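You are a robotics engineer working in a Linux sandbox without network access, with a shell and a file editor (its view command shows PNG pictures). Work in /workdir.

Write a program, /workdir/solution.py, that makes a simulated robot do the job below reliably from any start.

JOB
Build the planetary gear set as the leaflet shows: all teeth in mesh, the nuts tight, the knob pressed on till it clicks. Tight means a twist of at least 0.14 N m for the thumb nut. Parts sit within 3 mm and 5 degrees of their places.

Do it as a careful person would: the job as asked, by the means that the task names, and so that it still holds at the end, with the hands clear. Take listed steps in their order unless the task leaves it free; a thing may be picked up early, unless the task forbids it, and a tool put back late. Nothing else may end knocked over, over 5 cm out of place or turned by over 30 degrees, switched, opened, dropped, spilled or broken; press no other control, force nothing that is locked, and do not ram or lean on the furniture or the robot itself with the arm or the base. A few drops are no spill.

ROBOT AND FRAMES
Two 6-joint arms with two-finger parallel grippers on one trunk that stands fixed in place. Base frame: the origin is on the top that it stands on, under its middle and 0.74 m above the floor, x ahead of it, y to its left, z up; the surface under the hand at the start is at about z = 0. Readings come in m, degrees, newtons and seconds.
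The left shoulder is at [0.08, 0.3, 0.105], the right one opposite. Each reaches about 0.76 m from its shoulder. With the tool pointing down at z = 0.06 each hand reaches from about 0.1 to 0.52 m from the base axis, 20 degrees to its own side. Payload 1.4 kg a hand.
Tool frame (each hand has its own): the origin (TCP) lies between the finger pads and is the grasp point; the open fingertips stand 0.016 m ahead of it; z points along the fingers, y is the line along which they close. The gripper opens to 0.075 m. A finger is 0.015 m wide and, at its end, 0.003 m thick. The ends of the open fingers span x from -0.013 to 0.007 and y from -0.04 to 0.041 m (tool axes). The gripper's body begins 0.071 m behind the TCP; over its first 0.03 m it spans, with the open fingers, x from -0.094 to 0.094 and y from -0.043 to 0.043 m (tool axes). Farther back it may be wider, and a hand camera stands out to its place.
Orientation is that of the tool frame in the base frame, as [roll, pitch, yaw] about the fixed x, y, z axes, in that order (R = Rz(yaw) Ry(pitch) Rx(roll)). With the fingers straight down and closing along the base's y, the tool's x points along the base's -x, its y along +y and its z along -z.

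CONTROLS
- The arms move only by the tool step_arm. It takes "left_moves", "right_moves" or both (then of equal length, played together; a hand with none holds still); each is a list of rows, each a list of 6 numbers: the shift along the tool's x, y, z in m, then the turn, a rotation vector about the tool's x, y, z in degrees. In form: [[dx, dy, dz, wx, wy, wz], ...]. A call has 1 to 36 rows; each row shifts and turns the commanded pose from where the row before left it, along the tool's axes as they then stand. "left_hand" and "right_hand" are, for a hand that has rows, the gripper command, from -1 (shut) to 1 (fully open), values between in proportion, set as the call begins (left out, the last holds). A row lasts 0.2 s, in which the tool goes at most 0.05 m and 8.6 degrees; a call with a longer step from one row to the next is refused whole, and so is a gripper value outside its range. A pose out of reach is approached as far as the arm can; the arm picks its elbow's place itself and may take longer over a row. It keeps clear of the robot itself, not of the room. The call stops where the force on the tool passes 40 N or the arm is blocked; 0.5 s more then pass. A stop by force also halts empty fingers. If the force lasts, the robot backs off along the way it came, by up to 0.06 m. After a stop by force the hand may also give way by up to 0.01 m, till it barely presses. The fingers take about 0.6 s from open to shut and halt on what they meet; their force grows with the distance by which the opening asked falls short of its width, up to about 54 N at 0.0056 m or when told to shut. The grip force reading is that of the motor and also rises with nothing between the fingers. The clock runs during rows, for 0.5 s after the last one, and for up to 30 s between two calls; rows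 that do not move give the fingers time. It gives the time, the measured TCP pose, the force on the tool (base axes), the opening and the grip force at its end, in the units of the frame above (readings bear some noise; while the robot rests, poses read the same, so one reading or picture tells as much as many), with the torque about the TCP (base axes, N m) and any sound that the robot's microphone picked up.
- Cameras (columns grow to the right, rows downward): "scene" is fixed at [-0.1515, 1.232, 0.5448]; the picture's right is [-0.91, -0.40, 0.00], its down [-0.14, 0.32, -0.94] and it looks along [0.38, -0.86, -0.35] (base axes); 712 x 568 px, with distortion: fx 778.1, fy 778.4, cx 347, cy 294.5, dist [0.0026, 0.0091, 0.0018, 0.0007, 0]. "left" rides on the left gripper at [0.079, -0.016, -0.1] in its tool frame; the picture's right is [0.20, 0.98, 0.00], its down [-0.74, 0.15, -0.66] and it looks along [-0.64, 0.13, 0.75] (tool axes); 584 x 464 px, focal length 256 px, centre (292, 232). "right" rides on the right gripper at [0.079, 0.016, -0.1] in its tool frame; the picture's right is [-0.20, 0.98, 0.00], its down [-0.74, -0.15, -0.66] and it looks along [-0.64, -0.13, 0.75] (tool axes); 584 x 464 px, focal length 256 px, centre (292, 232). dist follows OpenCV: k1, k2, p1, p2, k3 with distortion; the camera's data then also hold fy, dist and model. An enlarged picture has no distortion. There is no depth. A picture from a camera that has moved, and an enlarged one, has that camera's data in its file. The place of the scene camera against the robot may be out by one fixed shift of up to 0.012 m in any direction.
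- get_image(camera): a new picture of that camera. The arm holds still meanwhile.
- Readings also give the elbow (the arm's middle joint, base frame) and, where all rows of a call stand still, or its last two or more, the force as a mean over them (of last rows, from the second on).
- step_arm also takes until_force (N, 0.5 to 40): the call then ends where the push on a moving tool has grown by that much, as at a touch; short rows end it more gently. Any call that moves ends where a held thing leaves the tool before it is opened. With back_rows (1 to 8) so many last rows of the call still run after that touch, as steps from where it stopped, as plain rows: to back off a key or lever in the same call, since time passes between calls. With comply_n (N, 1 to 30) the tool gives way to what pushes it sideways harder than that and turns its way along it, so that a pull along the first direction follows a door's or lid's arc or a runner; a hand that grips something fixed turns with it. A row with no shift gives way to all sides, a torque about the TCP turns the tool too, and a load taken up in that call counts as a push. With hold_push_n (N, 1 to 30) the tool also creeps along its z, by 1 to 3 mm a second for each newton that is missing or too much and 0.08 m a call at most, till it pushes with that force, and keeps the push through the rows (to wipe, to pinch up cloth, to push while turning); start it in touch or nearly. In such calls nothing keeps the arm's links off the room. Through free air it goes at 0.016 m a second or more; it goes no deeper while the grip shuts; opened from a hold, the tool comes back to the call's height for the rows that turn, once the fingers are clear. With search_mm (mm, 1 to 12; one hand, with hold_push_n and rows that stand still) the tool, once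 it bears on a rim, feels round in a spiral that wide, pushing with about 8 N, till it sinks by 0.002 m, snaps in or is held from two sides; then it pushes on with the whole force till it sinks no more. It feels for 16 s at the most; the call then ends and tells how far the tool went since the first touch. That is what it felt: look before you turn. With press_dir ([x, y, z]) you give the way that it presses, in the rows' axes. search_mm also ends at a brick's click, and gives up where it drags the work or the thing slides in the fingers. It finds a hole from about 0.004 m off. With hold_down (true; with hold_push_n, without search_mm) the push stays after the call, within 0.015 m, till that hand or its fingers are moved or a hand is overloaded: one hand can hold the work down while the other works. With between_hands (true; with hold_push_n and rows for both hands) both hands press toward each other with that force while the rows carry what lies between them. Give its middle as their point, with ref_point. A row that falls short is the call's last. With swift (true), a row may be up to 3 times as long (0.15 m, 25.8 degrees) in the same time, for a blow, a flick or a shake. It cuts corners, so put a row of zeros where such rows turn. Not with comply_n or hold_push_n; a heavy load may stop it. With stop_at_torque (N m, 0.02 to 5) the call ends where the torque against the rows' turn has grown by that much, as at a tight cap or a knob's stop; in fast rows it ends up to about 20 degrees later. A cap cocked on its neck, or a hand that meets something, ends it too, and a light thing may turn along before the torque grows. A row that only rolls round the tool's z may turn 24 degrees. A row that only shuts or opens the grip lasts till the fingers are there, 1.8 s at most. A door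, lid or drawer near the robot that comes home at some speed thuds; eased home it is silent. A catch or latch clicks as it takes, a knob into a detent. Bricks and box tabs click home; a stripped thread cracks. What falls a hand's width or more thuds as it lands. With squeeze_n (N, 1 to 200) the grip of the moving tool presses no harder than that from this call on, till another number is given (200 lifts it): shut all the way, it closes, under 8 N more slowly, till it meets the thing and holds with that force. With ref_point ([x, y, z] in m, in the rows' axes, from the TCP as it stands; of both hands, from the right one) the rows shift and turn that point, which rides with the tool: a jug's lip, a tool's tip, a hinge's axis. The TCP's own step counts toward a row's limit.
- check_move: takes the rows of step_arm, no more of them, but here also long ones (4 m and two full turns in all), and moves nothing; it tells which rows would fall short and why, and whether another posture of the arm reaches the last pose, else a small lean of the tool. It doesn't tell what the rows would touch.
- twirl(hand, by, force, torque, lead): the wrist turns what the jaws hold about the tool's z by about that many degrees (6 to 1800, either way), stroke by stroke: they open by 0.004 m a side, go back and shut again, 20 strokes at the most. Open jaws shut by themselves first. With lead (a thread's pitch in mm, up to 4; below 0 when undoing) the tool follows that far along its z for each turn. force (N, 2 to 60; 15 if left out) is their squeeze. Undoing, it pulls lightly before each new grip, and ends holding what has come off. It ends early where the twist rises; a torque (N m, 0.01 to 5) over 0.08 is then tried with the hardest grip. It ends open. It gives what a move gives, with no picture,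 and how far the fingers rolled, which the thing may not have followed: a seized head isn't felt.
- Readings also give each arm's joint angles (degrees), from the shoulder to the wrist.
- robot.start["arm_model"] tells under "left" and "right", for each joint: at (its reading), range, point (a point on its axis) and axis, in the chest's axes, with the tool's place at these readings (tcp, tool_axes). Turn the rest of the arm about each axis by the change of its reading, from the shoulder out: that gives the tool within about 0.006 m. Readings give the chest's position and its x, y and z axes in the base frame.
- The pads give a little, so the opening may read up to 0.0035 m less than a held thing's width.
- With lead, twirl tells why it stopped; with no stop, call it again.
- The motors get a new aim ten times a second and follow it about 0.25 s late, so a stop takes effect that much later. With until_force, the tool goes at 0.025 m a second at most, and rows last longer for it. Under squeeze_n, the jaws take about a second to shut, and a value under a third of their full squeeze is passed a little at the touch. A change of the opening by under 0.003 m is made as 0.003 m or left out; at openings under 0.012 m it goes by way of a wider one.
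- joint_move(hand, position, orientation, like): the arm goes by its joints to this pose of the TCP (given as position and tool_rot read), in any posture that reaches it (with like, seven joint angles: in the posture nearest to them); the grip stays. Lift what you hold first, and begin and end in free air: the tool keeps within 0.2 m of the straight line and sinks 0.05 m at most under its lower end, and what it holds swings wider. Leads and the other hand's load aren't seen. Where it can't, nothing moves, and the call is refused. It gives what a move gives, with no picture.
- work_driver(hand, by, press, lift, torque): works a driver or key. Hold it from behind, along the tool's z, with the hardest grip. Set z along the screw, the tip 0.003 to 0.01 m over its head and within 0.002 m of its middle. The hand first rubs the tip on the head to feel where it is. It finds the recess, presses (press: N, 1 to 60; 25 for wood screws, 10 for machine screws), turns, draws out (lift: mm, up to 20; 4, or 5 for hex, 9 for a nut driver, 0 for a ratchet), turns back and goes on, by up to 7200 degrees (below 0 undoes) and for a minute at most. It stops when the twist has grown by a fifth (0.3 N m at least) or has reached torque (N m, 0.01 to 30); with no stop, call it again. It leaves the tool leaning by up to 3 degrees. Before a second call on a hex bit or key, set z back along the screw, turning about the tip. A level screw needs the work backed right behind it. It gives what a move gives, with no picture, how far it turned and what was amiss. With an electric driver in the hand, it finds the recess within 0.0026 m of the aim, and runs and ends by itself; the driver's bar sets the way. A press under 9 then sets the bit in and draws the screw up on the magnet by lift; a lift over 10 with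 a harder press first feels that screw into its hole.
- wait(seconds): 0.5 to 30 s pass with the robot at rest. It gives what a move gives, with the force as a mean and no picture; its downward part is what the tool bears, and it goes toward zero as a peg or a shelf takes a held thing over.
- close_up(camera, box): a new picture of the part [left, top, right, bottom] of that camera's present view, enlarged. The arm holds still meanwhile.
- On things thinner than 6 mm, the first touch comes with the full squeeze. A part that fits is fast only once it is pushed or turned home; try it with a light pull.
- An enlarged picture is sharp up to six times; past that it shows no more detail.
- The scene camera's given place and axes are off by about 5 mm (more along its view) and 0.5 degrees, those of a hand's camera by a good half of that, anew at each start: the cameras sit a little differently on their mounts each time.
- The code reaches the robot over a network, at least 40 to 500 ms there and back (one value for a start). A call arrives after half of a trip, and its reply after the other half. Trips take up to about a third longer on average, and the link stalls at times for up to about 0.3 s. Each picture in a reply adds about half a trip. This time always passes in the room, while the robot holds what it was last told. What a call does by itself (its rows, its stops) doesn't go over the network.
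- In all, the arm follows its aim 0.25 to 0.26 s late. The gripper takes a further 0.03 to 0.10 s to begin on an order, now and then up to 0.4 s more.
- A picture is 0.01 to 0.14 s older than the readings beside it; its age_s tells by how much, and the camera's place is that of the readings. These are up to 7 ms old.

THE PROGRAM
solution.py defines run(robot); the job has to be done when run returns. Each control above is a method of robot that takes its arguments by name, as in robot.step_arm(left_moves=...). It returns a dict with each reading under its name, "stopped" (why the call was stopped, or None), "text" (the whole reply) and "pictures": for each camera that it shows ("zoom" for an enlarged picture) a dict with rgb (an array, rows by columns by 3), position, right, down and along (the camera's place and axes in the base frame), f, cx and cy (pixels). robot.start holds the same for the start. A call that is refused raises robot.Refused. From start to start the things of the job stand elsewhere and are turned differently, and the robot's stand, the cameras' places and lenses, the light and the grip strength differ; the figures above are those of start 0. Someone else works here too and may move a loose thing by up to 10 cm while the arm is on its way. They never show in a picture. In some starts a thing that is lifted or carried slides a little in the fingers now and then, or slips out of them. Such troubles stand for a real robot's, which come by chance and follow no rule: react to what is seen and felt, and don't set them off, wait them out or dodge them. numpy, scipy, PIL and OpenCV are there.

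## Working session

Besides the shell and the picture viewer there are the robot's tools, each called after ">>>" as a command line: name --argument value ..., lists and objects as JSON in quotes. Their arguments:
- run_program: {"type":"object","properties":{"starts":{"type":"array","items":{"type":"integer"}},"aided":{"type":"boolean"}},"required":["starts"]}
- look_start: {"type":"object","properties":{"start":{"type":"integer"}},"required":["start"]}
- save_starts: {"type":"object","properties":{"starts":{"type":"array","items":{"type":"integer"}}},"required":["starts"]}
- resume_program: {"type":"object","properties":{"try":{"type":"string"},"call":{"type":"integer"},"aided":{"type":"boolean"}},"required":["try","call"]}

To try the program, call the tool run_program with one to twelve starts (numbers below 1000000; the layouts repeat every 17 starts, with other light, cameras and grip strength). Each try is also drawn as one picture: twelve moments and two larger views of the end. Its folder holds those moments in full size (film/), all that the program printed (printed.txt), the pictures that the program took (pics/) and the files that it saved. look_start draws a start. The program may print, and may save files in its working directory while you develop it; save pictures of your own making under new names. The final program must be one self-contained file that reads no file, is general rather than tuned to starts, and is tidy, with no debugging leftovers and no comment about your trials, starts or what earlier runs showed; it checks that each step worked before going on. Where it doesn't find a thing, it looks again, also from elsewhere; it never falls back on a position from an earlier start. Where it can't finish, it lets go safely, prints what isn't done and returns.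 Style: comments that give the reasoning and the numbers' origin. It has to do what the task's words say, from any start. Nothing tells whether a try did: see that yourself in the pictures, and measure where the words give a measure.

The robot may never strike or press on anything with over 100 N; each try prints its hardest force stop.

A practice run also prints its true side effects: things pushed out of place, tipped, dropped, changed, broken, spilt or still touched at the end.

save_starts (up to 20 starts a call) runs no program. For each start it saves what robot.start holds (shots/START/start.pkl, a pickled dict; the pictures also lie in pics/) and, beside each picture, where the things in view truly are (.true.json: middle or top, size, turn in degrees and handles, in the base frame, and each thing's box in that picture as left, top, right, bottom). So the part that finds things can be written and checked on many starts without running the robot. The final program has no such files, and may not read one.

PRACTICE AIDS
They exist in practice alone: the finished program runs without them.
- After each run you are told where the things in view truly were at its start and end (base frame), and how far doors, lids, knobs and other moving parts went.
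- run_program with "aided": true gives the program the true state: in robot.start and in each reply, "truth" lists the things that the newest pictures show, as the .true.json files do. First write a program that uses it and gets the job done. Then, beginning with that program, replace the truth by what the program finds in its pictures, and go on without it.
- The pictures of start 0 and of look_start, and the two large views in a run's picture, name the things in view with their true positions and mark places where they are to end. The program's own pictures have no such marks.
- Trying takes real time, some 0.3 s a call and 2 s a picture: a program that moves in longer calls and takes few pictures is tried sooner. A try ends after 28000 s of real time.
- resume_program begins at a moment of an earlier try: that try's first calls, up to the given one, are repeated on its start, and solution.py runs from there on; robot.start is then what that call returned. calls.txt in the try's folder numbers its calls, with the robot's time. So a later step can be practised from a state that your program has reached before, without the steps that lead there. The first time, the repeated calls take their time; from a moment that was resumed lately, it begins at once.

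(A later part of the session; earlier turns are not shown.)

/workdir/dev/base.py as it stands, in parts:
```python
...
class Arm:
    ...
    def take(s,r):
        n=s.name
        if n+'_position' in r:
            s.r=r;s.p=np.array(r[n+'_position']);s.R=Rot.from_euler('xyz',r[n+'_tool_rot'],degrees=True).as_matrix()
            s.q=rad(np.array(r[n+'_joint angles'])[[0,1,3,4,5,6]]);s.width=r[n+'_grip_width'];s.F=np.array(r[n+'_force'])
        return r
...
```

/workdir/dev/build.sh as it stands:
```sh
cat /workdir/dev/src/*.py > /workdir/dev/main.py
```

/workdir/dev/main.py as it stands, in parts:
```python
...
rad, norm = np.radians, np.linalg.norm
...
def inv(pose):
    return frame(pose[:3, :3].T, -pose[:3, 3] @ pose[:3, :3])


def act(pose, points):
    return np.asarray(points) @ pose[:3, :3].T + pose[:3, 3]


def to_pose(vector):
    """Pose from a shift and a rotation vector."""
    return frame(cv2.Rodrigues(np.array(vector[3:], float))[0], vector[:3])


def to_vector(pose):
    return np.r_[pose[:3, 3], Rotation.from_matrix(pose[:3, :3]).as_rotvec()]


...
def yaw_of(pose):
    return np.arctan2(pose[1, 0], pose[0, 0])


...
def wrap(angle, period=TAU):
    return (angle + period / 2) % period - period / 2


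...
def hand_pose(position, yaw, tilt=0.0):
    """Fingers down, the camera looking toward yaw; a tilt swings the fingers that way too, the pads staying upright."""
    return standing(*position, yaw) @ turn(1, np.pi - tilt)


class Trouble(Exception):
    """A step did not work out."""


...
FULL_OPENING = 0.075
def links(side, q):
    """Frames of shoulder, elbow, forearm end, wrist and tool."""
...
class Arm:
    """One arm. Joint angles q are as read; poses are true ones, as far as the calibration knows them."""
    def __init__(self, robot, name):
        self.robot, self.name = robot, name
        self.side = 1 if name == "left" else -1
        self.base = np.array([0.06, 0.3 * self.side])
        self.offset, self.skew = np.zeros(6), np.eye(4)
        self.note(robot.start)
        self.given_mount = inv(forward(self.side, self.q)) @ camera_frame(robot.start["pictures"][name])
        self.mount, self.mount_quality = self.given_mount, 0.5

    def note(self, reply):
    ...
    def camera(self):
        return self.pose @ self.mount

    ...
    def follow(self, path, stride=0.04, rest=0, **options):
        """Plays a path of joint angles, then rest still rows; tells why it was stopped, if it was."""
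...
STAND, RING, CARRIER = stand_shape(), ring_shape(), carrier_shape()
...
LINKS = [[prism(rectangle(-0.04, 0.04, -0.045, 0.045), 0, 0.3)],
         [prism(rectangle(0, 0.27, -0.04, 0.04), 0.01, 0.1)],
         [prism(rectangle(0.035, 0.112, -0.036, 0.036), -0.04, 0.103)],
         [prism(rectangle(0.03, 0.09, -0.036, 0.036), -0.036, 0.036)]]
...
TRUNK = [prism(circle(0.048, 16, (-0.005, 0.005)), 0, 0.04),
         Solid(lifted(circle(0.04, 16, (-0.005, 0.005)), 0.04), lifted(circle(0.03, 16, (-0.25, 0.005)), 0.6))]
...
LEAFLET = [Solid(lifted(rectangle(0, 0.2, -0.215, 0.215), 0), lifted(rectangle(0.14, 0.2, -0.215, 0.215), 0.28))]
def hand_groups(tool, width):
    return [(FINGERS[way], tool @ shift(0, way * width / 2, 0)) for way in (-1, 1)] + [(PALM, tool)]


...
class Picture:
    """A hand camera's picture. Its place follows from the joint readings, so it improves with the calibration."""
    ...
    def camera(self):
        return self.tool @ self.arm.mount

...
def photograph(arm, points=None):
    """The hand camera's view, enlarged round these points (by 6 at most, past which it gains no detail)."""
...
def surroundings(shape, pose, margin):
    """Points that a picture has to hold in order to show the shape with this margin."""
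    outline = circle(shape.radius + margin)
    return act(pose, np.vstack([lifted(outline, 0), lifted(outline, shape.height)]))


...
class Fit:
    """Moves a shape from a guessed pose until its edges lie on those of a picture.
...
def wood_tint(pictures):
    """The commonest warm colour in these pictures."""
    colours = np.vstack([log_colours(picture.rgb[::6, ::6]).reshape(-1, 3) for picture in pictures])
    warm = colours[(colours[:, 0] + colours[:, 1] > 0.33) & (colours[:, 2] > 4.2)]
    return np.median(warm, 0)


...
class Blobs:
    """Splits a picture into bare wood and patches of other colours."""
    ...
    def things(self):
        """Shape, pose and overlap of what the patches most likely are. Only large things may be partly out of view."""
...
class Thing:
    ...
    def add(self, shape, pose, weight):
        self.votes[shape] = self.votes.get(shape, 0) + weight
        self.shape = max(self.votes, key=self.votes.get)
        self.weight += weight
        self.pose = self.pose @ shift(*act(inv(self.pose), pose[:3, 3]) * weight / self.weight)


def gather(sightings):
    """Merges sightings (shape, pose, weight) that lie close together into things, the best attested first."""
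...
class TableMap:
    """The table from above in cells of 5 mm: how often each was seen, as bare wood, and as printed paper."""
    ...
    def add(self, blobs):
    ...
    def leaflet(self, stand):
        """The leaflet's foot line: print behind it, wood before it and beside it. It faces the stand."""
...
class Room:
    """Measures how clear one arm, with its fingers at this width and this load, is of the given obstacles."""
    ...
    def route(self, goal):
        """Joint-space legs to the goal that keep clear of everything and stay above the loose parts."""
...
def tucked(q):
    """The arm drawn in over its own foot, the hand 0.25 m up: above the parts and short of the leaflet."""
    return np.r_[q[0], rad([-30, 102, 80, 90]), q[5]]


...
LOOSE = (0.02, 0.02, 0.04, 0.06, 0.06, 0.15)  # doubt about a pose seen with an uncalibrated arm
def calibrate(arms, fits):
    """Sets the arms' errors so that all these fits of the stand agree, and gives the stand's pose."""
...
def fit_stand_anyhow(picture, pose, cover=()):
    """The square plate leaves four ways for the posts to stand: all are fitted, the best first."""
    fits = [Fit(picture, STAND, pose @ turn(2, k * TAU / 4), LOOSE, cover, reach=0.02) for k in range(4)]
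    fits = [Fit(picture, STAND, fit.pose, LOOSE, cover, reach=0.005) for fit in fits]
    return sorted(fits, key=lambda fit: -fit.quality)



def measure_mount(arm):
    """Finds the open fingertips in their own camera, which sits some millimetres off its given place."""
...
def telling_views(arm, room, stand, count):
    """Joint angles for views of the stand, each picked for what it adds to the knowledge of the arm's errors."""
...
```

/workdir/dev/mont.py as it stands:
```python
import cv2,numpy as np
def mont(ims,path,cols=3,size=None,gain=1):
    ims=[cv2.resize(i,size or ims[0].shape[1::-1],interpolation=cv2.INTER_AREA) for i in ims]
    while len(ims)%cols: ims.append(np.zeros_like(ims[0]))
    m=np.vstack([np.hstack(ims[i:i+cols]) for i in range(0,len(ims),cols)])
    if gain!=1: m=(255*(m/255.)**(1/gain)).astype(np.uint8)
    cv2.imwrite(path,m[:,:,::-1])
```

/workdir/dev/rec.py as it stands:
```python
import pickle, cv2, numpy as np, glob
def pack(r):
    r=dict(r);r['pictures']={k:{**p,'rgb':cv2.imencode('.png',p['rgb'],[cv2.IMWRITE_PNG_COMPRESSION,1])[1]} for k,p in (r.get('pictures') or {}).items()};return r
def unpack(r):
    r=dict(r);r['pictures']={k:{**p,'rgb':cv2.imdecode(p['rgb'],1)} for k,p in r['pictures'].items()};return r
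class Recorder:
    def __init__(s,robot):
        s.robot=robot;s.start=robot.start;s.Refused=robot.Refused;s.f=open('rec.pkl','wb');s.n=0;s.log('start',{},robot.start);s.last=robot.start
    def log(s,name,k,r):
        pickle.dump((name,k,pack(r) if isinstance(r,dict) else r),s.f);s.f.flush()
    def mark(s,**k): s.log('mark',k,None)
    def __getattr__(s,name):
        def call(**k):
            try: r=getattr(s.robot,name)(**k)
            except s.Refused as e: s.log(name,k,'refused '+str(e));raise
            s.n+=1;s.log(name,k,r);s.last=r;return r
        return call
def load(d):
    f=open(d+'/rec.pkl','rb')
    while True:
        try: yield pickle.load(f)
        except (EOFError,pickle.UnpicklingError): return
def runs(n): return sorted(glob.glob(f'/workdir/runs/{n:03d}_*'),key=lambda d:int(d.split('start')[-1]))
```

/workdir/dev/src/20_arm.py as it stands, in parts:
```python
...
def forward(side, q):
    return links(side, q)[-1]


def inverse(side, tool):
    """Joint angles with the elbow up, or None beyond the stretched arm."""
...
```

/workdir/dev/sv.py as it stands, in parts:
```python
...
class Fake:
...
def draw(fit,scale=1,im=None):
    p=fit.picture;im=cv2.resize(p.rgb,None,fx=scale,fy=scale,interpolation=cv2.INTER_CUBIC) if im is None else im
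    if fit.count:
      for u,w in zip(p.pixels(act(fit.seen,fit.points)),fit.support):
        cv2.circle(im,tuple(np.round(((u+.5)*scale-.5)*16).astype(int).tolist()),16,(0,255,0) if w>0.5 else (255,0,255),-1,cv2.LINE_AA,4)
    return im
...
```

```bash
cd /workdir/dev; cat > src/60_world.py <<'E'


# ---------------------------------------------------------------- the bench as a whole


class Bench:
    """What is known of the bench, and the arms' ways across it."""

    def __init__(self, robot):
        self.arms = [Arm(robot, name) for name in ("left", "right")]
        self.stand = self.leaflet = None
        self.loose = []  # things on the table
        self.built = []  # things on the stand, with poses in the stand's frame
        self.table, self.tints = TableMap(), {}

    def work(self):
        """The stand and what is on it."""
        return [(STAND.solids, self.stand)] + [(thing.shape.solids, self.stand @ thing.pose) for thing in self.built]

    def room(self, arm, width, load=None, without=None):
        obstacles = [(TRUNK, np.eye(4))] + self.work() + [(LEAFLET, self.leaflet)] * (self.leaflet is not None)
        obstacles += [(thing.shape.solids, thing.pose) for thing in self.loose if thing is not without]
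        other = next(other for other in self.arms if other is not arm)
        obstacles += list(zip(LINKS, links(other.side, other.q + other.offset))) + hand_groups(other.pose, other.width)
        return Room(arm, obstacles, width, load)

    def travel(self, arm, q, load=None, opening=None):
        path = self.room(arm, max(arm.width, opening or 0), load).route(q)
        if path is None:
            raise Trouble("the %s arm has no free way" % arm.name)
        stopped = arm.follow(path, rest=1, opening=opening)
        if stopped:
            raise Trouble("the %s arm was stopped: %s" % (arm.name, stopped))

    def park(self, arm):
        if norm(arm.q - PARKED) > 0.1:
            self.travel(arm, PARKED)

    def sweep(self, arm):
        """Pictures of the arm's side of the table, from high over its foot, looking left and then right of it."""
        pictures = []
        for roll, azimuths in ((-100, range(-90, 52, 20)), (80, range(70, -72, -20))):
            for azimuth in azimuths:
                arm.follow([tucked(rad([azimuth, 0, 0, 0, 0, roll]))], rest=1)
                tiles = [arm.robot.close_up(camera=arm.name, box=[x, 0, x + 292, 232])["pictures"]["zoom"] for x in (0, 292)]
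                pictures.append(Picture(arm, {**tiles[0], "rgb": np.hstack([tile["rgb"] for tile in tiles])}))
        arm.follow([PARKED])
        self.tints[arm.name] = wood_tint(pictures)
        return pictures

    def blobs(self, picture):
        return Blobs(picture, self.tints[picture.arm.name])

    def chart(self, pictures):
        """Maps the table, the leaflet and the loose parts from these pictures."""
        self.table, sightings = TableMap(), []
        for picture in pictures:
            blobs = self.blobs(picture)
            self.table.add(blobs)
            sightings += self.sightings(blobs)
        self.leaflet = self.table.leaflet(self.stand[:2, 3])
        self.loose = gather(sightings)

    def sightings(self, blobs):
        eye = blobs.picture.camera[:3, 3]
        return [(shape, pose, overlap ** 4 * min(1, (0.45 / norm(pose[:3, 3] - eye)) ** 4))
                for shape, pose, overlap in blobs.things()
                if shape is not STAND and norm(pose[:2, 3] - blobs.picture.arm.base) < 0.85
                and np.abs(act(inv(self.stand), pose[:3, 3])).max() > 0.08]

    def survey(self):
        """Finds everything, and with the stand as a gauge, the errors of both arms."""
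        for arm in self.arms:
            measure_mount(arm)
            arm.follow([tucked(arm.q * (1, 0, 0, 0, 0, 0)), PARKED])
        pictures = [picture for arm in self.arms for picture in self.sweep(arm)]
        fits = [fit_stand_anyhow(picture, pose)[0] for picture in pictures
                for shape, pose, _ in self.blobs(picture).things() if shape is STAND]
        fits = sorted([fit for fit in fits if fit.quality > 0.75], key=lambda fit: -fit.quality * fit.count)
        if not fits:
            raise Trouble("the stand is not to be seen")
        fits = [fit for fit in fits if (np.abs(to_vector(inv(fits[0].pose) @ fit.pose)) < [0.15] * 3 + [0.4] * 3).all()]
        self.stand = calibrate(self.arms, fits)
        self.arms.sort(key=lambda arm: norm(arm.base - self.stand[:2, 3]))
        self.chart(pictures)
        for arm in self.arms:
            for q in telling_views(arm, self.room(arm, FULL_OPENING), self.stand, 8):
                self.travel(arm, q)
                if arm.mount_quality < 0.9:
                    measure_mount(arm)
                known = sum(fit.picture.arm is arm for fit in fits) > 1
                picture = photograph(arm, surroundings(STAND, self.stand, 0.01 if known else 0.06))
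                fit = Fit(picture, STAND, self.stand, LOOSE, search=0.02 if known else 0.06, reach=0.01)
                fit = Fit(picture, STAND, fit.pose, LOOSE, reach=0.003)
                LOG('view', arm.name, fit=fit)
                if fit.quality > 0.7:
                    fits.append(fit)
                    self.stand = calibrate(self.arms, fits)
            self.park(arm)
        self.chart(pictures)
E
python3 - <<'E'
p='/workdir/dev/src/50_bench.py';s=open(p).read()
s+='''

PARKED = tucked(rad([-90, 0, 0, 0, 0, 0]))
'''
open(p,'w').write(s)
p='/workdir/dev/src/10_math.py';s=open(p).read()
s=s.replace('''class Trouble(''','''def LOG(*words, **more):
    pass


class Trouble(''')
open(p,'w').write(s)
E
cat > harness.py <<'E'
"""Development harness: records calls, logs fits, saves checkpoints for resume_program."""
import sys,os,pickle,time,traceback,io
sys.path.insert(0,'/workdir/dev')
import numpy as np,cv2
import main
from rec import Recorder
from sv import draw
class Pick(pickle.Pickler):
    def persistent_id(s,o):
        if isinstance(o,Recorder): return 'robot'
        if isinstance(o,main.Shape) and getattr(main,NAMES.get(id(o),''),None) is o: return NAMES[id(o)]
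NAMES={id(v):k for k,v in vars(main).items() if isinstance(v,main.Shape)}
class Unpick(pickle.Unpickler):
    def persistent_load(s,p): return s.robot if p=='robot' else getattr(main,p)
def fmt(w):
    if isinstance(w,np.ndarray): return np.array2string(w,precision=1,suppress_small=True,max_line_width=200)
    if isinstance(w,(float,np.floating)): return '%.3g'%w
    return str(w)
class Dev:
    def __init__(s,robot):
        s.robot=Recorder(robot);s.log=open('log.txt','w');s.k=0;main.LOG=s.LOG;s.base=0;os.makedirs('fits',exist_ok=True);s.cpu=time.process_time()
    def LOG(s,*w,fit=None,picture=None):
        t='%d '%(s.robot.n+s.base)+' '.join(fmt(x) for x in w)
        if fit is not None or picture is not None:
            s.k+=1;name='fits/%03d_%s'%(s.k,str(w[0]).replace(' ','_'));im=None
            for f in (fit if isinstance(fit,list) else [fit] if fit is not None else []):
                im=draw(f,1,im);t+=' q%.2f n%d'%(f.quality,f.count)
                s.robot.mark(what='fit',tag=w,shape=f.shape.name,seen=f.seen,f=f.picture.f,centre=f.picture.centre,quality=f.quality,tool=f.picture.tool,camera=f.picture.camera,width=f.picture.width,k=s.k)
            cv2.imwrite(name+'.jpg',(picture.rgb if im is None else im)[:,:,::-1],[cv2.IMWRITE_JPEG_QUALITY,92]);t+=' #%d'%s.k
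        print(t,file=s.log,flush=True)
    def save(s,bench,**more):
        n=s.robot.n+s.base
        if hasattr(bench,'pictures'): keep,bench.pictures=bench.pictures,[]
        Pick(open('state%d.pkl'%n,'wb')).dump((bench,s.robot.start,n));s.LOG('checkpoint',n)
    def load(s,path):
        u=Unpick(open(path,'rb'));u.robot=s.robot;bench,start,s.base=u.load();now=s.robot.start;s.robot.start=start
        for a in bench.arms:
            if a.name+'_position' in now: a.note(now)
        return bench
E
sh build.sh; cat > ../solution.py <<'E'
import sys; sys.path.insert(0,'/workdir/dev')
from harness import *
from main import *
def run(robot):
    D=Dev(robot);b=Bench(D.robot)
    b.survey()
    for a in b.arms: D.LOG(a.name,np.degrees(a.offset),to_vector(a.skew)*1e3,to_vector(inv(a.given_mount)@a.mount)*1e3,a.mount_quality)
    D.LOG('stand',b.stand[:3,3]*1e3,np.degrees(yaw_of(b.stand)))
    for t in b.loose: D.LOG(t.shape.name,t.place*1e3,t.weight)
    b.arms[0].note(D.robot.wait(seconds=0.5));D.save(b);print(time.process_time())
E
```

```text
(no output)
```

>>> run_program --starts '[0,16,10,1]' --aided true

```text
start 0: the program ran to its end; ended at 181 s after 137 calls; force stops 0; side effects: none; picture: runs/014_start0/film.png
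truly, at the start (base frame, m): gear stand middle [0.32, 0.087, 0.038], turned -87.0 degrees; short spacer middle [0.435, 0.359, 0.004], turned -168.0 degrees; sealed bearing middle [0.42, 0.491, 0.004], turned 102.0 degrees; planet gear middle [0.343, 0.309, 0.011], turned -128.0 degrees; sun gear middle [0.254, 0.222, 0.019], turned 26.0 degrees; short spacer middle [0.33, 0.201, 0.004], turned 150.0 degrees; sealed bearing middle [0.203, 0.444, 0.004], turned -86.0 degrees; ring gear middle [0.366, -0.306, 0.009], turned 55.0 degrees; planet gear middle [0.181, 0.219, 0.011], turned -20.0 degrees; short spacer middle [0.401, -0.061, 0.004], turned -57.0 degrees; sealed bearing middle [0.45, 0.271, 0.004], turned 144.0 degrees; planet gear middle [0.455, 0.097, 0.011], turned 20.0 degrees; long spacer middle [0.182, -0.164, 0.013], turned 70.0 degrees; thumb nut middle [0.449, -0.068, 0.007], turned -129.0 degrees; thumb nut middle [0.468, 0.176, 0.007], turned 72.0 degrees; hand knob middle [0.511, 0.431, 0.021], turned -164.0 degrees
truly, at the end (base frame, m): gear stand middle [0.32, 0.087, 0.038], turned -87.0 degrees; short spacer middle [0.435, 0.359, 0.004], turned -168.0 degrees; sealed bearing middle [0.42, 0.491, 0.004], turned 102.0 degrees; planet gear middle [0.343, 0.309, 0.011], turned -128.0 degrees; sun gear middle [0.254, 0.222, 0.019], turned 26.0 degrees; long spacer middle [0.247, -0.126, 0.013], turned 120.0 degrees; short spacer middle [0.33, 0.201, 0.004], turned 150.0 degrees; sealed bearing middle [0.203, 0.444, 0.004], turned -86.0 degrees; ring gear middle [0.366, -0.306, 0.009], turned 55.0 degrees; planet gear middle [0.181, 0.219, 0.011], turned -20.0 degrees; long spacer middle [0.274, -0.174, 0.013], turned 106.0 degrees; short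 spacer middle [0.401, -0.061, 0.004], turned -57.0 degrees; sealed bearing middle [0.45, 0.271, 0.004], turned 144.0 degrees; planet gear middle [0.455, 0.097, 0.011], turned 20.0 degrees; carrier plate middle [0.168, 0.018, 0.004], turned 15.0 degrees; thumb nut middle [0.449, -0.068, 0.007], turned -129.0 degrees
23.180983218

start 16: the program ran to its end; ended at 155 s after 137 calls; force stops 0; side effects: none; picture: runs/014_start16/film.png
truly, at the start (base frame, m): gear stand middle [0.301, 0.058, 0.038], turned -92.0 degrees; short spacer middle [0.395, 0.181, 0.004], turned -153.0 degrees; sealed bearing middle [0.334, -0.063, 0.004], turned 50.0 degrees; sun gear middle [0.475, 0.407, 0.019], turned 38.0 degrees; long spacer middle [0.167, 0.166, 0.013], turned 92.0 degrees; short spacer middle [0.472, -0.056, 0.004], turned -159.0 degrees; sealed bearing middle [0.307, 0.18, 0.004], turned 63.0 degrees; ring gear middle [0.52, -0.254, 0.009], turned 27.0 degrees; planet gear middle [0.093, 0.153, 0.011], turned 153.0 degrees; long spacer middle [0.439, -0.014, 0.013], turned -154.0 degrees; short spacer middle [0.148, 0.214, 0.004], turned 166.0 degrees; sealed bearing middle [0.232, 0.452, 0.004], turned 173.0 degrees; planet gear middle [0.361, 0.404, 0.011], turned -79.0 degrees; long spacer middle [0.345, 0.251, 0.013], turned 161.0 degrees; carrier plate middle [0.278, -0.227, 0.004], turned -101.0 degrees; thumb nut middle [0.15, 0.025, 0.007], turned -111.0 degrees
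truly, at the end (base frame, m): gear stand middle [0.301, 0.058, 0.038], turned -92.0 degrees; short spacer middle [0.395, 0.181, 0.004], turned -153.0 degrees; sealed bearing middle [0.334, -0.063, 0.004], turned 50.0 degrees; planet gear middle [0.253, 0.365, 0.011], turned 57.0 degrees; sun gear middle [0.475, 0.407, 0.019], turned 38.0 degrees; long spacer middle [0.167, 0.166, 0.013], turned 92.0 degrees; short spacer middle [0.472, -0.056, 0.004], turned -159.0 degrees; sealed bearing middle [0.307, 0.18, 0.004], turned 63.0 degrees; ring gear middle [0.52, -0.254, 0.009], turned 27.0 degrees; planet gear middle [0.093, 0.153, 0.011], turned 153.0 degrees; long spacer middle [0.439, -0.014, 0.013], turned -154.0 degrees; sealed bearing middle [0.232, 0.452, 0.004], turned 173.0 degrees; planet gear middle [0.361, 0.404, 0.011], turned -79.0 degrees; long spacer middle [0.345, 0.251, 0.013], turned 161.0 degrees; carrier plate middle [0.278, -0.227, 0.004], turned -101.0 degrees; thumb nut middle [0.15, 0.025, 0.007], turned -111.0 degrees
24.255812417

start 10: the program ran to its end; ended at 140 s after 125 calls; force stops 0; side effects: none; picture: runs/014_start10/film.png
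truly, at the start (base frame, m): gear stand middle [0.349, -0.331, 0.038], turned -47.0 degrees; short spacer middle [0.209, -0.275, 0.004], turned 26.0 degrees; sealed bearing middle [0.415, -0.22, 0.004], turned 90.0 degrees; planet gear middle [0.178, -0.121, 0.011], turned -2.0 degrees; long spacer middle [0.616, -0.542, 0.013], turned 16.0 degrees; short spacer middle [0.103, -0.051, 0.004], turned -112.0 degrees; sealed bearing middle [0.217, -0.378, 0.004], turned 48.0 degrees; ring gear middle [0.663, -0.426, 0.009], turned -28.0 degrees; planet gear middle [0.312, -0.132, 0.011], turned -10.0 degrees; long spacer middle [0.464, -0.559, 0.013], turned 161.0 degrees; short spacer middle [0.444, -0.498, 0.004], turned -96.0 degrees; sealed bearing middle [0.165, -0.256, 0.004], turned 8.0 degrees; planet gear middle [0.259, -0.072, 0.011], turned -95.0 degrees; long spacer middle [0.43, -0.414, 0.013], turned 65.0 degrees; carrier plate middle [0.231, -0.484, 0.004], turned 55.0 degrees; thumb nut middle [0.339, -0.677, 0.007], turned -100.0 degrees
truly, at the end (base frame, m): gear stand middle [0.349, -0.331, 0.038], turned -47.0 degrees; short spacer middle [0.209, -0.275, 0.004], turned 26.0 degrees; sealed bearing middle [0.415, -0.22, 0.004], turned 90.0 degrees; planet gear middle [0.178, -0.121, 0.011], turned -2.0 degrees; sun gear middle [0.019, -0.09, 0.019], turned 30.0 degrees; long spacer middle [0.616, -0.542, 0.013], turned 16.0 degrees; short spacer middle [0.103, -0.051, 0.004], turned -112.0 degrees; sealed bearing middle [0.217, -0.378, 0.004], turned 48.0 degrees; ring gear middle [0.663, -0.426, 0.009], turned -28.0 degrees; planet gear middle [0.312, -0.132, 0.011], turned -10.0 degrees; long spacer middle [0.464, -0.559, 0.013], turned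 161.0 degrees; short spacer middle [0.444, -0.498, 0.004], turned -96.0 degrees; sealed bearing middle [0.165, -0.256, 0.004], turned 8.0 degrees; planet gear middle [0.259, -0.072, 0.011], turned -95.0 degrees; long spacer middle [0.43, -0.414, 0.013], turned 65.0 degrees; carrier plate middle [0.231, -0.484, 0.004], turned 55.0 degrees
20.408468655

start 1: the program ran to its end; ended at 154 s after 120 calls; force stops 0; side effects: none; picture: runs/014_start1/film.png
truly, at the start (base frame, m): gear stand middle [0.463, -0.307, 0.038], turned -46.0 degrees; short spacer middle [0.284, 0.039, 0.004], turned 84.0 degrees; sealed bearing middle [0.221, -0.179, 0.004], turned 16.0 degrees; planet gear middle [0.285, -0.241, 0.011], turned -33.0 degrees; sun gear middle [0.298, -0.126, 0.019], turned 164.0 degrees; long spacer middle [0.439, -0.12, 0.013], turned 83.0 degrees; short spacer middle [0.159, -0.271, 0.004], turned -176.0 degrees; sealed bearing middle [0.385, -0.078, 0.004], turned 89.0 degrees; ring gear middle [0.823, -0.399, 0.009], turned -176.0 degrees; planet gear middle [0.366, 0.089, 0.011], turned -140.0 degrees; long spacer middle [0.377, -0.387, 0.013], turned 61.0 degrees; short spacer middle [0.361, -0.253, 0.004], turned -8.0 degrees; sealed bearing middle [0.38, -0.157, 0.004], turned 13.0 degrees; planet gear middle [0.099, -0.134, 0.011], turned -143.0 degrees; long spacer middle [0.685, -0.431, 0.013], turned 170.0 degrees; carrier plate middle [0.287, -0.495, 0.004], turned 143.0 degrees
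truly, at the end (base frame, m): gear stand middle [0.463, -0.307, 0.038], turned -46.0 degrees; short spacer middle [0.284, 0.039, 0.004], turned 84.0 degrees; sealed bearing middle [0.221, -0.179, 0.004], turned 16.0 degrees; planet gear middle [0.285, -0.241, 0.011], turned -33.0 degrees; sun gear middle [0.298, -0.126, 0.019], turned 164.0 degrees; long spacer middle [0.439, -0.12, 0.013], turned 83.0 degrees; short spacer middle [0.159, -0.271, 0.004], turned -176.0 degrees; sealed bearing middle [0.385, -0.078, 0.004], turned 89.0 degrees; ring gear middle [0.823, -0.399, 0.009], turned -176.0 degrees; planet gear middle [0.366, 0.089, 0.011], turned -140.0 degrees; long spacer middle [0.377, -0.387, 0.013], turned 61.0 degrees; short spacer middle [0.361, -0.253, 0.004], turned -8.0 degrees; sealed bearing middle [0.38, -0.157, 0.004], turned 13.0 degrees; planet gear middle [0.099, -0.134, 0.011], turned -143.0 degrees; long spacer middle [0.685, -0.431, 0.013], turned 170.0 degrees; carrier plate middle [0.287, -0.495, 0.004], turned 143.0 degrees
17.389175849
```

```bash
cd /workdir/runs; for s in 0 16 10 1; do echo == $s; cat 014_start$s/log.txt | cut -c1-170; done
```

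```text
== 0
104 view left q0.89 n528 #1
106 view left q0.91 n540 #2
108 view left q0.88 n484 #3
110 view left q0.86 n526 #4
112 view left q0.91 n549 #5
114 view left q0.81 n499 #6
116 view left q0.85 n518 #7
118 view left q0.87 n526 #8
121 view right q0.85 n547 #9
123 view right q0.92 n529 #10
125 view right q0.88 n539 #11
127 view right q0.92 n491 #12
129 view right q0.82 n526 #13
131 view right q0.84 n499 #14
133 view right q0.88 n574 #15
135 view right q0.84 n509 #16
136 left [ 0.7 -0.1 -0.1 -1.1  2.1  1.9] [-0.4 -0.7 -0.9  0.  -2.  -0.8] [-1.4  0.8 -7.8  0.2 -0.8 -3.5] 0.955
136 right [-1.8  0.9 -0.3  0.7 -3.  -4.3] [-0.1  1.2 -0.4  3.4 -3.6 -2.7] [ 0.  -1.2  2.1  0.2  0.8  3.3] 0.973
136 stand [324.9  86.1   0. ] -87.1
136 long spacer [ 184.7 -165.1] 5.05
136 planet gear [186.2 221.7] 4.83
136 bearing [208.2 448.2] 4.73
136 ring gear [ 363.9 -313. ] 4.69
136 sun gear [258.7 223.7] 3.93
136 long spacer [ 276.2 -176.1] 3.68
136 bearing [426.9 492.9] 3.6
136 thumb nut [196.8 -90.1] 3.58
136 long spacer [ 250.4 -126.7] 3.35
136 bearing [455.4 271.2] 3.3
136 thumb nut [449.3 -71. ] 3.17
136 thumb nut [470.9 176.3] 3
136 planet gear [459.   96.5] 2.8
136 short spacer [440.7 359.1] 2.63
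136 short spacer [336. 201.] 2.45
136 planet gear [348.1 309.8] 2.33
136 short spacer [403.2 -64.3] 2.29
136 carrier [173.5  10.6] 1.62
136 knob [517.1 431.5] 1.54
136 bearing [124.6 832.7] 0.185
136 long spacer [109.6 796.5] 0.125
136 short spacer [ 630.3 -770.2] 0.0293
136 bearing [ 721.7 -768.7] 0.0253
136 carrier [ 83.  978.7] 0.0234
137 checkpoint 137
== 16
104 view left q0.87 n537 #1
106 view left q0.83 n508 #2
108 view left q0.92 n546 #3
110 view left q0.88 n527 #4
112 view left q0.91 n551 #5
114 view left q0.87 n465 #6
116 view left q0.85 n518 #7
118 view left q0.90 n525 #8
121 view right q0.85 n549 #9
123 view right q0.93 n530 #10
125 view right q0.85 n537 #11
127 view right q0.88 n474 #12
129 view right q0.85 n555 #13
131 view right q0.85 n507 #14
133 view right q0.89 n583 #15
135 view right q0.87 n502 #16
136 left [ 0.5 -0.2  0.5 -0.4  0.9  1.1] [-0.2 -1.1  0.3 -0.9 -3.  -0.2] [ 0.3 -0.3 -0.1  0.2 -0.7 -2.9] 0.964
136 right [-0.1  0.8 -0.4  1.5  1.3 -4.5] [-1.5  0.7  0.7  4.7 -1.8 -2.5] [-3.9 -3.  -0.   0.1  0.5  2.8] 0.936
136 stand [300.  55.   0.] -92.1
136 bearing [333.9 -66.4] 5.67
136 long spacer [167.3 165.6] 5.48
136 short spacer [148.7 214.3] 5.19
136 bearing [307.  179.3] 4.74
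136 long spacer [344.7 251.5] 4.6
136 ring gear [ 514.8 -262.5] 4.06
136 bearing [229.7 455.4] 4.02
136 thumb nut [ 168.  -182.7] 3.94
136 knob [420.5 287. ] 3.64
136 planet gear [252.6 368.1] 3.44
136 thumb nut [158.3 -29.5] 3.38
136 long spacer [437.5 -18.3] 3.31
136 short spacer [393.6 181.3] 3.19
136 planet gear [359.3 406.6] 2.97
136 thumb nut [148.   24.8] 2.82
136 short spacer [469.6 -61.1] 2.26
136 sun gear [471.3 407.1] 2.24
136 planet gear [ 91.9 152.2] 1.27
136 carrier [ 267.1 -231.2] 1.19
136 long spacer [111.2 813.5] 0.139
136 carrier [ 77.4 990.6] 0.0269
136 thumb nut [ 641.9 -787.9] 0.024
137 checkpoint 137
== 10
104 view right q0.86 n519 #1
106 view right q0.92 n566 #2
108 view right q0.89 n488 #3
110 view right q0.93 n494 #4
112 view right q0.87 n519 #5
114 view right q0.91 n517 #6
116 view right q0.91 n544 #7
118 view right q0.84 n513 #8
121 view left q0.71 n580 #9
123 view left q0.89 n580 #10
124 right [-0.3 -0.2  0.3  1.3 -0.8  2.2] [-0.2  0.8 -0.1  4.3 -2.4  0.9] [ 1.7 -0.7 -0.9  0.   0.7  2.1] 0.991
124 left [-0.7  1.  -0.3  4.6  0.7  0.5] [-0.5  0.6  0.2  3.1  6.5 -0.7] [ 1.8  0.6 -3.7  0.2 -0.7 -3.3] 0.973
124 stand [ 343.5 -328.8    0. ] -47
124 short spacer [ 204.  -272.5] 7.24
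124 bearing [ 159.3 -252.3] 6.92
124 bearing [ 211.9 -376.6] 6.25
124 planet gear [250.5 -67.3] 4.43
124 bearing [ 409. -217.] 4.07
124 planet gear [ 302.4 -129.1] 3.68
124 knob [169.9   1.1] 3.56
124 long spacer [ 425.9 -413. ] 3.51
124 planet gear [ 168.8 -117.2] 3.11
124 thumb nut [ 442.3 -257.8] 3.07
124 short spacer [ 94.8 -48.1] 2.35
124 thumb nut [ 483.  -356.9] 1.78
124 short spacer [ 438.3 -497.8] 1.73
124 long spacer [ 459.9 -558.8] 1.45
124 thumb nut [ 332.3 -677.3] 1.4
124 ring gear [ 657.6 -425.3] 0.804
124 long spacer [ 610.9 -541.9] 0.715
124 carrier [ 232.7 -489.9] 0.695
124 sun gear [ 10.6 -82.1] 0.47
124 long spacer [ 413.5 -395.9] 0.0546
125 checkpoint 125
== 1
104 view right q0.86 n544 #1
106 view right q0.88 n528 #2
108 view right q0.90 n486 #3
110 view right q0.90 n496 #4
112 view right q0.87 n516 #5
114 view right q0.89 n532 #6
116 view right q0.88 n543 #7
118 view right q0.86 n506 #8
119 right [-1.6 -0.1  0.5  2.3 -0.4 -1.7] [-0.3  0.9  0.1  4.7 -3.4 -1.6] [-0.6 -0.2  4.4  0.   0.6  3.3] 0.918
119 left [ 2.4 -1.1 -0.4 -1.3  1.2  0.4] [ 0.3  0.   0.1 -4.7  2.8 -0.3] [-2.6 -0.   3.2  0.1 -0.7 -2.9] 0.973
119 stand [ 452.6 -317.8    0. ] -47.7
119 short spacer [ 151.1 -272.6] 7.22
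119 bearing [383.1 -83.6] 5.29
119 planet gear [366.6  83.7] 4.66
119 short spacer [283.5  36.3] 4.47
119 bearing [ 215.8 -181.1] 4.46
119 bearing [ 376.  -163.7] 4.38
119 sun gear [ 292.8 -129.8] 4.29
119 planet gear [ 277.2 -245.9] 3.81
119 knob [226.6 -76.9] 3.78
119 short spacer [ 353.9 -260. ] 3.53
119 long spacer [ 436.8 -127.8] 3.51
119 long spacer [ 366.2 -395.5] 2.82
119 thumb nut [ 459.1 -489.1] 2.38
119 carrier [ 277.  -496.7] 2.02
119 planet gear [  93.1 -130. ] 1.29
119 thumb nut [ 586.4 -234. ] 1.12
119 thumb nut [ 600.8 -347.1] 0.916
119 ring gear [ 811.5 -418.5] 0.509
119 long spacer [ 677.7 -448.9] 0.135
119 long spacer [ 519.5 -392.7] 0.00837
120 checkpoint 120
```

```bash
cd /workdir/dev; cat > t.py <<'E'
from sv import *
D=[]
for d in runs(14):
    S={}
    for n,k,r in load(d):
        if n=='start': st=unpack(r);arms={a:Arm(Fake(st),a) for a in('left','right')};S={a:[(np.eye(4),arms[a].q.copy(),np.zeros(6))] for a in arms}
        if n=='step_arm':
            for a in arms:
                if a+'_moves' in k:
                    T=S[a][-1][0]
                    for row in k[a+'_moves']: T=T@to_pose(np.r_[row[:3],rad(row[3:])])
                    arms[a].note(r)
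                    if r['stopped'] or 'short' in r['text']: print(d,r['text'][:200])
                    S[a].append((T,arms[a].q.copy(),np.sign(arms[a].q-S[a][-1][1])))
    for a in arms: D.append((arms[a].side,S[a]))
def feat(q):
    t2=q[1]+q[2]-np.pi/2;t3=t2+q[3]
    return np.array([1,np.sin(q[1]),np.cos(t2),np.sin(t2),np.cos(t3),np.sin(t3),np.sin(t3)*np.cos(q[5])])
def feat5(q):
    t3=q[1]+q[2]-np.pi/2+q[3]
    return np.array([np.sin(t3)*np.cos(q[4]),np.cos(t3)*np.sin(q[5]),np.sin(t3)*np.sin(q[5])])
def res(x):
    R=[];A=x[:21].reshape(3,7);B=x[21:27].reshape(2,3)
    for (side,S),v in zip(D,x[27:].reshape(-1,6)):
        C0=forward(side,S[0][1])@to_pose(v)
        for T,q,sg in S:
            c=inverse(side,C0@T);e=wrap(q-c);e[1:4]-=A@feat(q);e[4:]-=B@feat5(q);R.append(e)
    return np.concatenate(R)
r=least_squares(res,np.zeros(27+6*len(D)),max_nfev=8)
print(np.degrees(r.x[:21].reshape(3,7)),np.degrees(r.x[21:27].reshape(2,3)));E=np.degrees(r.fun.reshape(-1,6));print(E.std(0),np.abs(E).max(0))
G=np.array([sg for _,S in D for _,_,sg in S]);print([(E[:,j]*G[:,j]).mean().round(2) for j in range(6)])
for (side,S),v in zip(D,r.x[27:].reshape(-1,6)): print(to_vector(inv(hand_pose((0,0,0),0))@forward(side,S[0][1])@to_pose(v)))
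E
time python3 t.py
```

```text
[[ 2.762  0.165 -1.025  0.358  0.084 -2.106 -0.001]
 [-4.089 -0.135  2.686 -0.71  -0.436  2.323 -0.075]
 [ 4.184 -0.025 -1.863  0.273 -0.338 -2.863 -0.066]] [[ 0.35   0.234 -0.059]
 [-0.055 -0.128  0.009]]
[0.319 0.222 0.251 0.216 0.236 0.322] [0.973 0.764 1.011 0.977 0.7   0.968]
[np.float64(-0.1), np.float64(-0.0), np.float64(-0.04), np.float64(0.01), np.float64(0.02), np.float64(-0.0)]
[-0.398  0.297 -0.116  0.004  0.024 -0.   ]
[-0.399 -0.298 -0.122  0.003  0.029  0.005]
[-0.395  0.297 -0.115  0.003  0.033 -0.001]
[-0.399 -0.297 -0.119 -0.003  0.031  0.001]
[-0.398  0.297 -0.106  0.004  0.02   0.001]
[-0.188 -0.627 -0.122  0.011  0.002 -0.   ]
[-0.397  0.296 -0.116  0.003  0.023  0.001]
[-0.398 -0.298 -0.122 -0.     0.029  0.005]
real	0m5.367s
user	0m5.771s
sys	0m0.087s
```

```bash
cd /workdir/dev; cat >> t.py <<'E'
E
cat > t.py <<'E'
from sv import *
for d in runs(14)[:1]:
    S={}
    for n,k,r in load(d):
        if n=='start': st=unpack(r);arms={a:Arm(Fake(st),a) for a in('left','right')};C={a:hand_pose((.4,.3*arms[a].side,arms[a].pose[2,3]+.012),0) for a in arms}
        if n=='step_arm':
            for a in ['left']:
                if a+'_moves' in k:
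                    T=np.eye(4);A=arms[a]
                    for row in k[a+'_moves']: T=T@to_pose(np.r_[row[:3],rad(row[3:])])
                    C[a]=C[a]@T;P=forward(A.side,A.q)@T;A.note(r)
                    print(len(k[a+'_moves']),np.degrees(A.q).round(0),np.degrees(A.q-inverse(A.side,C[a])).round(2),np.degrees(A.q-inverse(A.side,P)).round(2))
E
time python3 t.py
```

```text
18 [-89. -30. 102.  80.  90.   1.] [ 2.14 -1.22  1.51 -0.22  2.15  1.23] [ 0.68 -0.46  0.12  0.24  0.22  0.6 ]
14 [ -90.  -30.  102.   80.   90. -100.] [ 1.76 -0.8   1.5  -0.5   2.09  1.25] [-0.32  0.43 -0.02 -0.27 -0.03  0.06]
4 [ -70.  -30.  102.   80.   90. -100.] [ 1.75 -0.4   1.45 -0.4   1.87  1.06] [-0.2   0.06 -0.11  0.09 -0.19 -0.41]
4 [ -50.  -30.  102.   80.   90. -100.] [ 1.59 -0.12  1.29 -0.24  1.6   0.96] [-0.04  0.   -0.22  0.14  0.06 -0.14]
4 [ -30.  -30.  103.   80.   90. -100.] [ 0.94  0.03  1.88 -0.54  0.85  0.69] [-0.37 -0.09  0.56 -0.31 -0.28 -0.2 ]
4 [ -10.  -30.  101.   80.   90. -100.] [ 0.48  0.44  1.34 -0.18  0.02  0.56] [ 0.05  0.29 -0.52  0.39 -0.13  0.08]
4 [  10.  -30.  102.   80.   90. -100.] [-0.03  0.43  1.16 -0.33 -0.63  0.5 ] [ 0.13 -0.04 -0.07 -0.04  0.12  0.24]
4 [  30.  -30.  102.   80.   90. -100.] [-0.3   0.77  1.21 -0.86 -0.93  0.42] [ 0.32  0.37  0.2  -0.35  0.32  0.27]
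4 [  50.  -30.  102.   81.   90. -100.] [-1.04  0.57  0.57 -0.29 -1.76 -0.12] [ 0.22 -0.11 -0.48  0.75 -0.1   0.14]
22 [ 70. -30. 102.  80.  90.  79.] [-1.73  0.32  0.83 -0.69 -1.92 -0.96] [-0.21 -0.08  0.45 -0.21  0.24 -0.52]
4 [ 50. -31. 102.  80.  90.  80.] [-0.88  0.02  1.11 -0.63 -1.39 -0.38] [ 0.27 -0.53  0.18 -0.02  0.06  0.18]
4 [ 31. -30. 102.  80.  90.  81.] [ 0.34  0.36  1.4  -0.98 -0.6   0.75] [ 0.83  0.22  0.18 -0.45  0.38  0.9 ]
4 [  9. -30. 102.  80.  90.  79.] [ 0.47  0.41  1.46 -0.43  0.02  0.55] [-0.56  0.17 -0.12  0.34 -0.01 -0.65]
4 [-10. -30. 102.  80.  90.  80.] [ 1.26  0.28  1.52 -0.4   0.7   1.13] [ 0.19 -0.01  0.01 -0.04 -0.05  0.29]
4 [-30. -30. 102.  80.  90.  80.] [ 1.69  0.47  1.17 -0.17  1.68  1.17] [-0.04  0.43 -0.4   0.15  0.33 -0.14]
4 [-51. -31. 103.  80.  89.  80.] [ 1.6  -0.53  1.65 -0.38  1.57  0.92] [-0.57 -0.67  0.55 -0.18 -0.73 -0.46]
4 [-70. -30. 102.  80.  90.  80.] [ 1.84 -0.31  1.22 -0.07  1.83  0.81] [ 0.4   0.43 -0.36  0.36  0.16  0.12]
8 [-90. -30. 102.  80.  90.   0.] [ 2.   -0.38  0.94 -0.1   2.15  0.94] [ 0.28  0.17 -0.13  0.06  0.18  0.33]
29 [ 28. -15. 112.  64.  68. -98.] [ 0.01  0.16  1.26 -0.88 -0.6   0.46] [-0.18 -0.52  0.41 -0.25  0.44  0.05]
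6 [ 66. -12. 121.  54. 109. -82.] [-0.17  0.18  0.61 -0.76 -1.73  0.15] [-0.21 -0.23  0.05 -0.11 -0.85 -0.4 ]
10 [ 27.  14.  85.  77.  65. -68.] [ 0.13  0.61  1.37 -1.03 -0.48 -0.12] [ 0.24  0.02 -0.04 -0.17  0.88  0.12]
12 [ 63.  12.  88.  76. 120.  26.] [-0.21  0.43  0.37 -0.72 -1.47 -0.22] [-0.14  0.14 -0.8   0.46 -0.54  0.11]
11 [11. 10. 97. 69. 63. 28.] [ 0.27  1.    1.27 -0.93 -0.29  0.24] [ 0.02  0.15  0.02  0.02  0.42 -0.03]
6 [ 36. -29. 131.  42.  96.  52.] [-0.13  0.74  0.56 -0.34 -0.98  0.42] [-0.18 -0.17 -0.27  0.18 -0.22 -0.09]
12 [ 15.   3. 104.  72.  72.  95.] [ 0.29  0.23  1.66 -1.1  -0.42  0.32] [ 0.17 -0.69  0.82 -0.56  0.2   0.29]
8 [ 52.  -6. 110.  67. 115. 108.] [-0.32  0.62  0.75 -0.81 -1.47 -0.07] [-0.58  0.29 -0.27 -0.1  -0.64 -0.51]
21 [-90. -31. 102.  81.  90.  -0.] [ 2.1  -1.01  1.2   0.08  2.43  1.17] [-0.   -0.58 -0.02  0.5   0.1  -0.  ]
real	0m0.417s
user	0m0.548s
sys	0m0.044s
```

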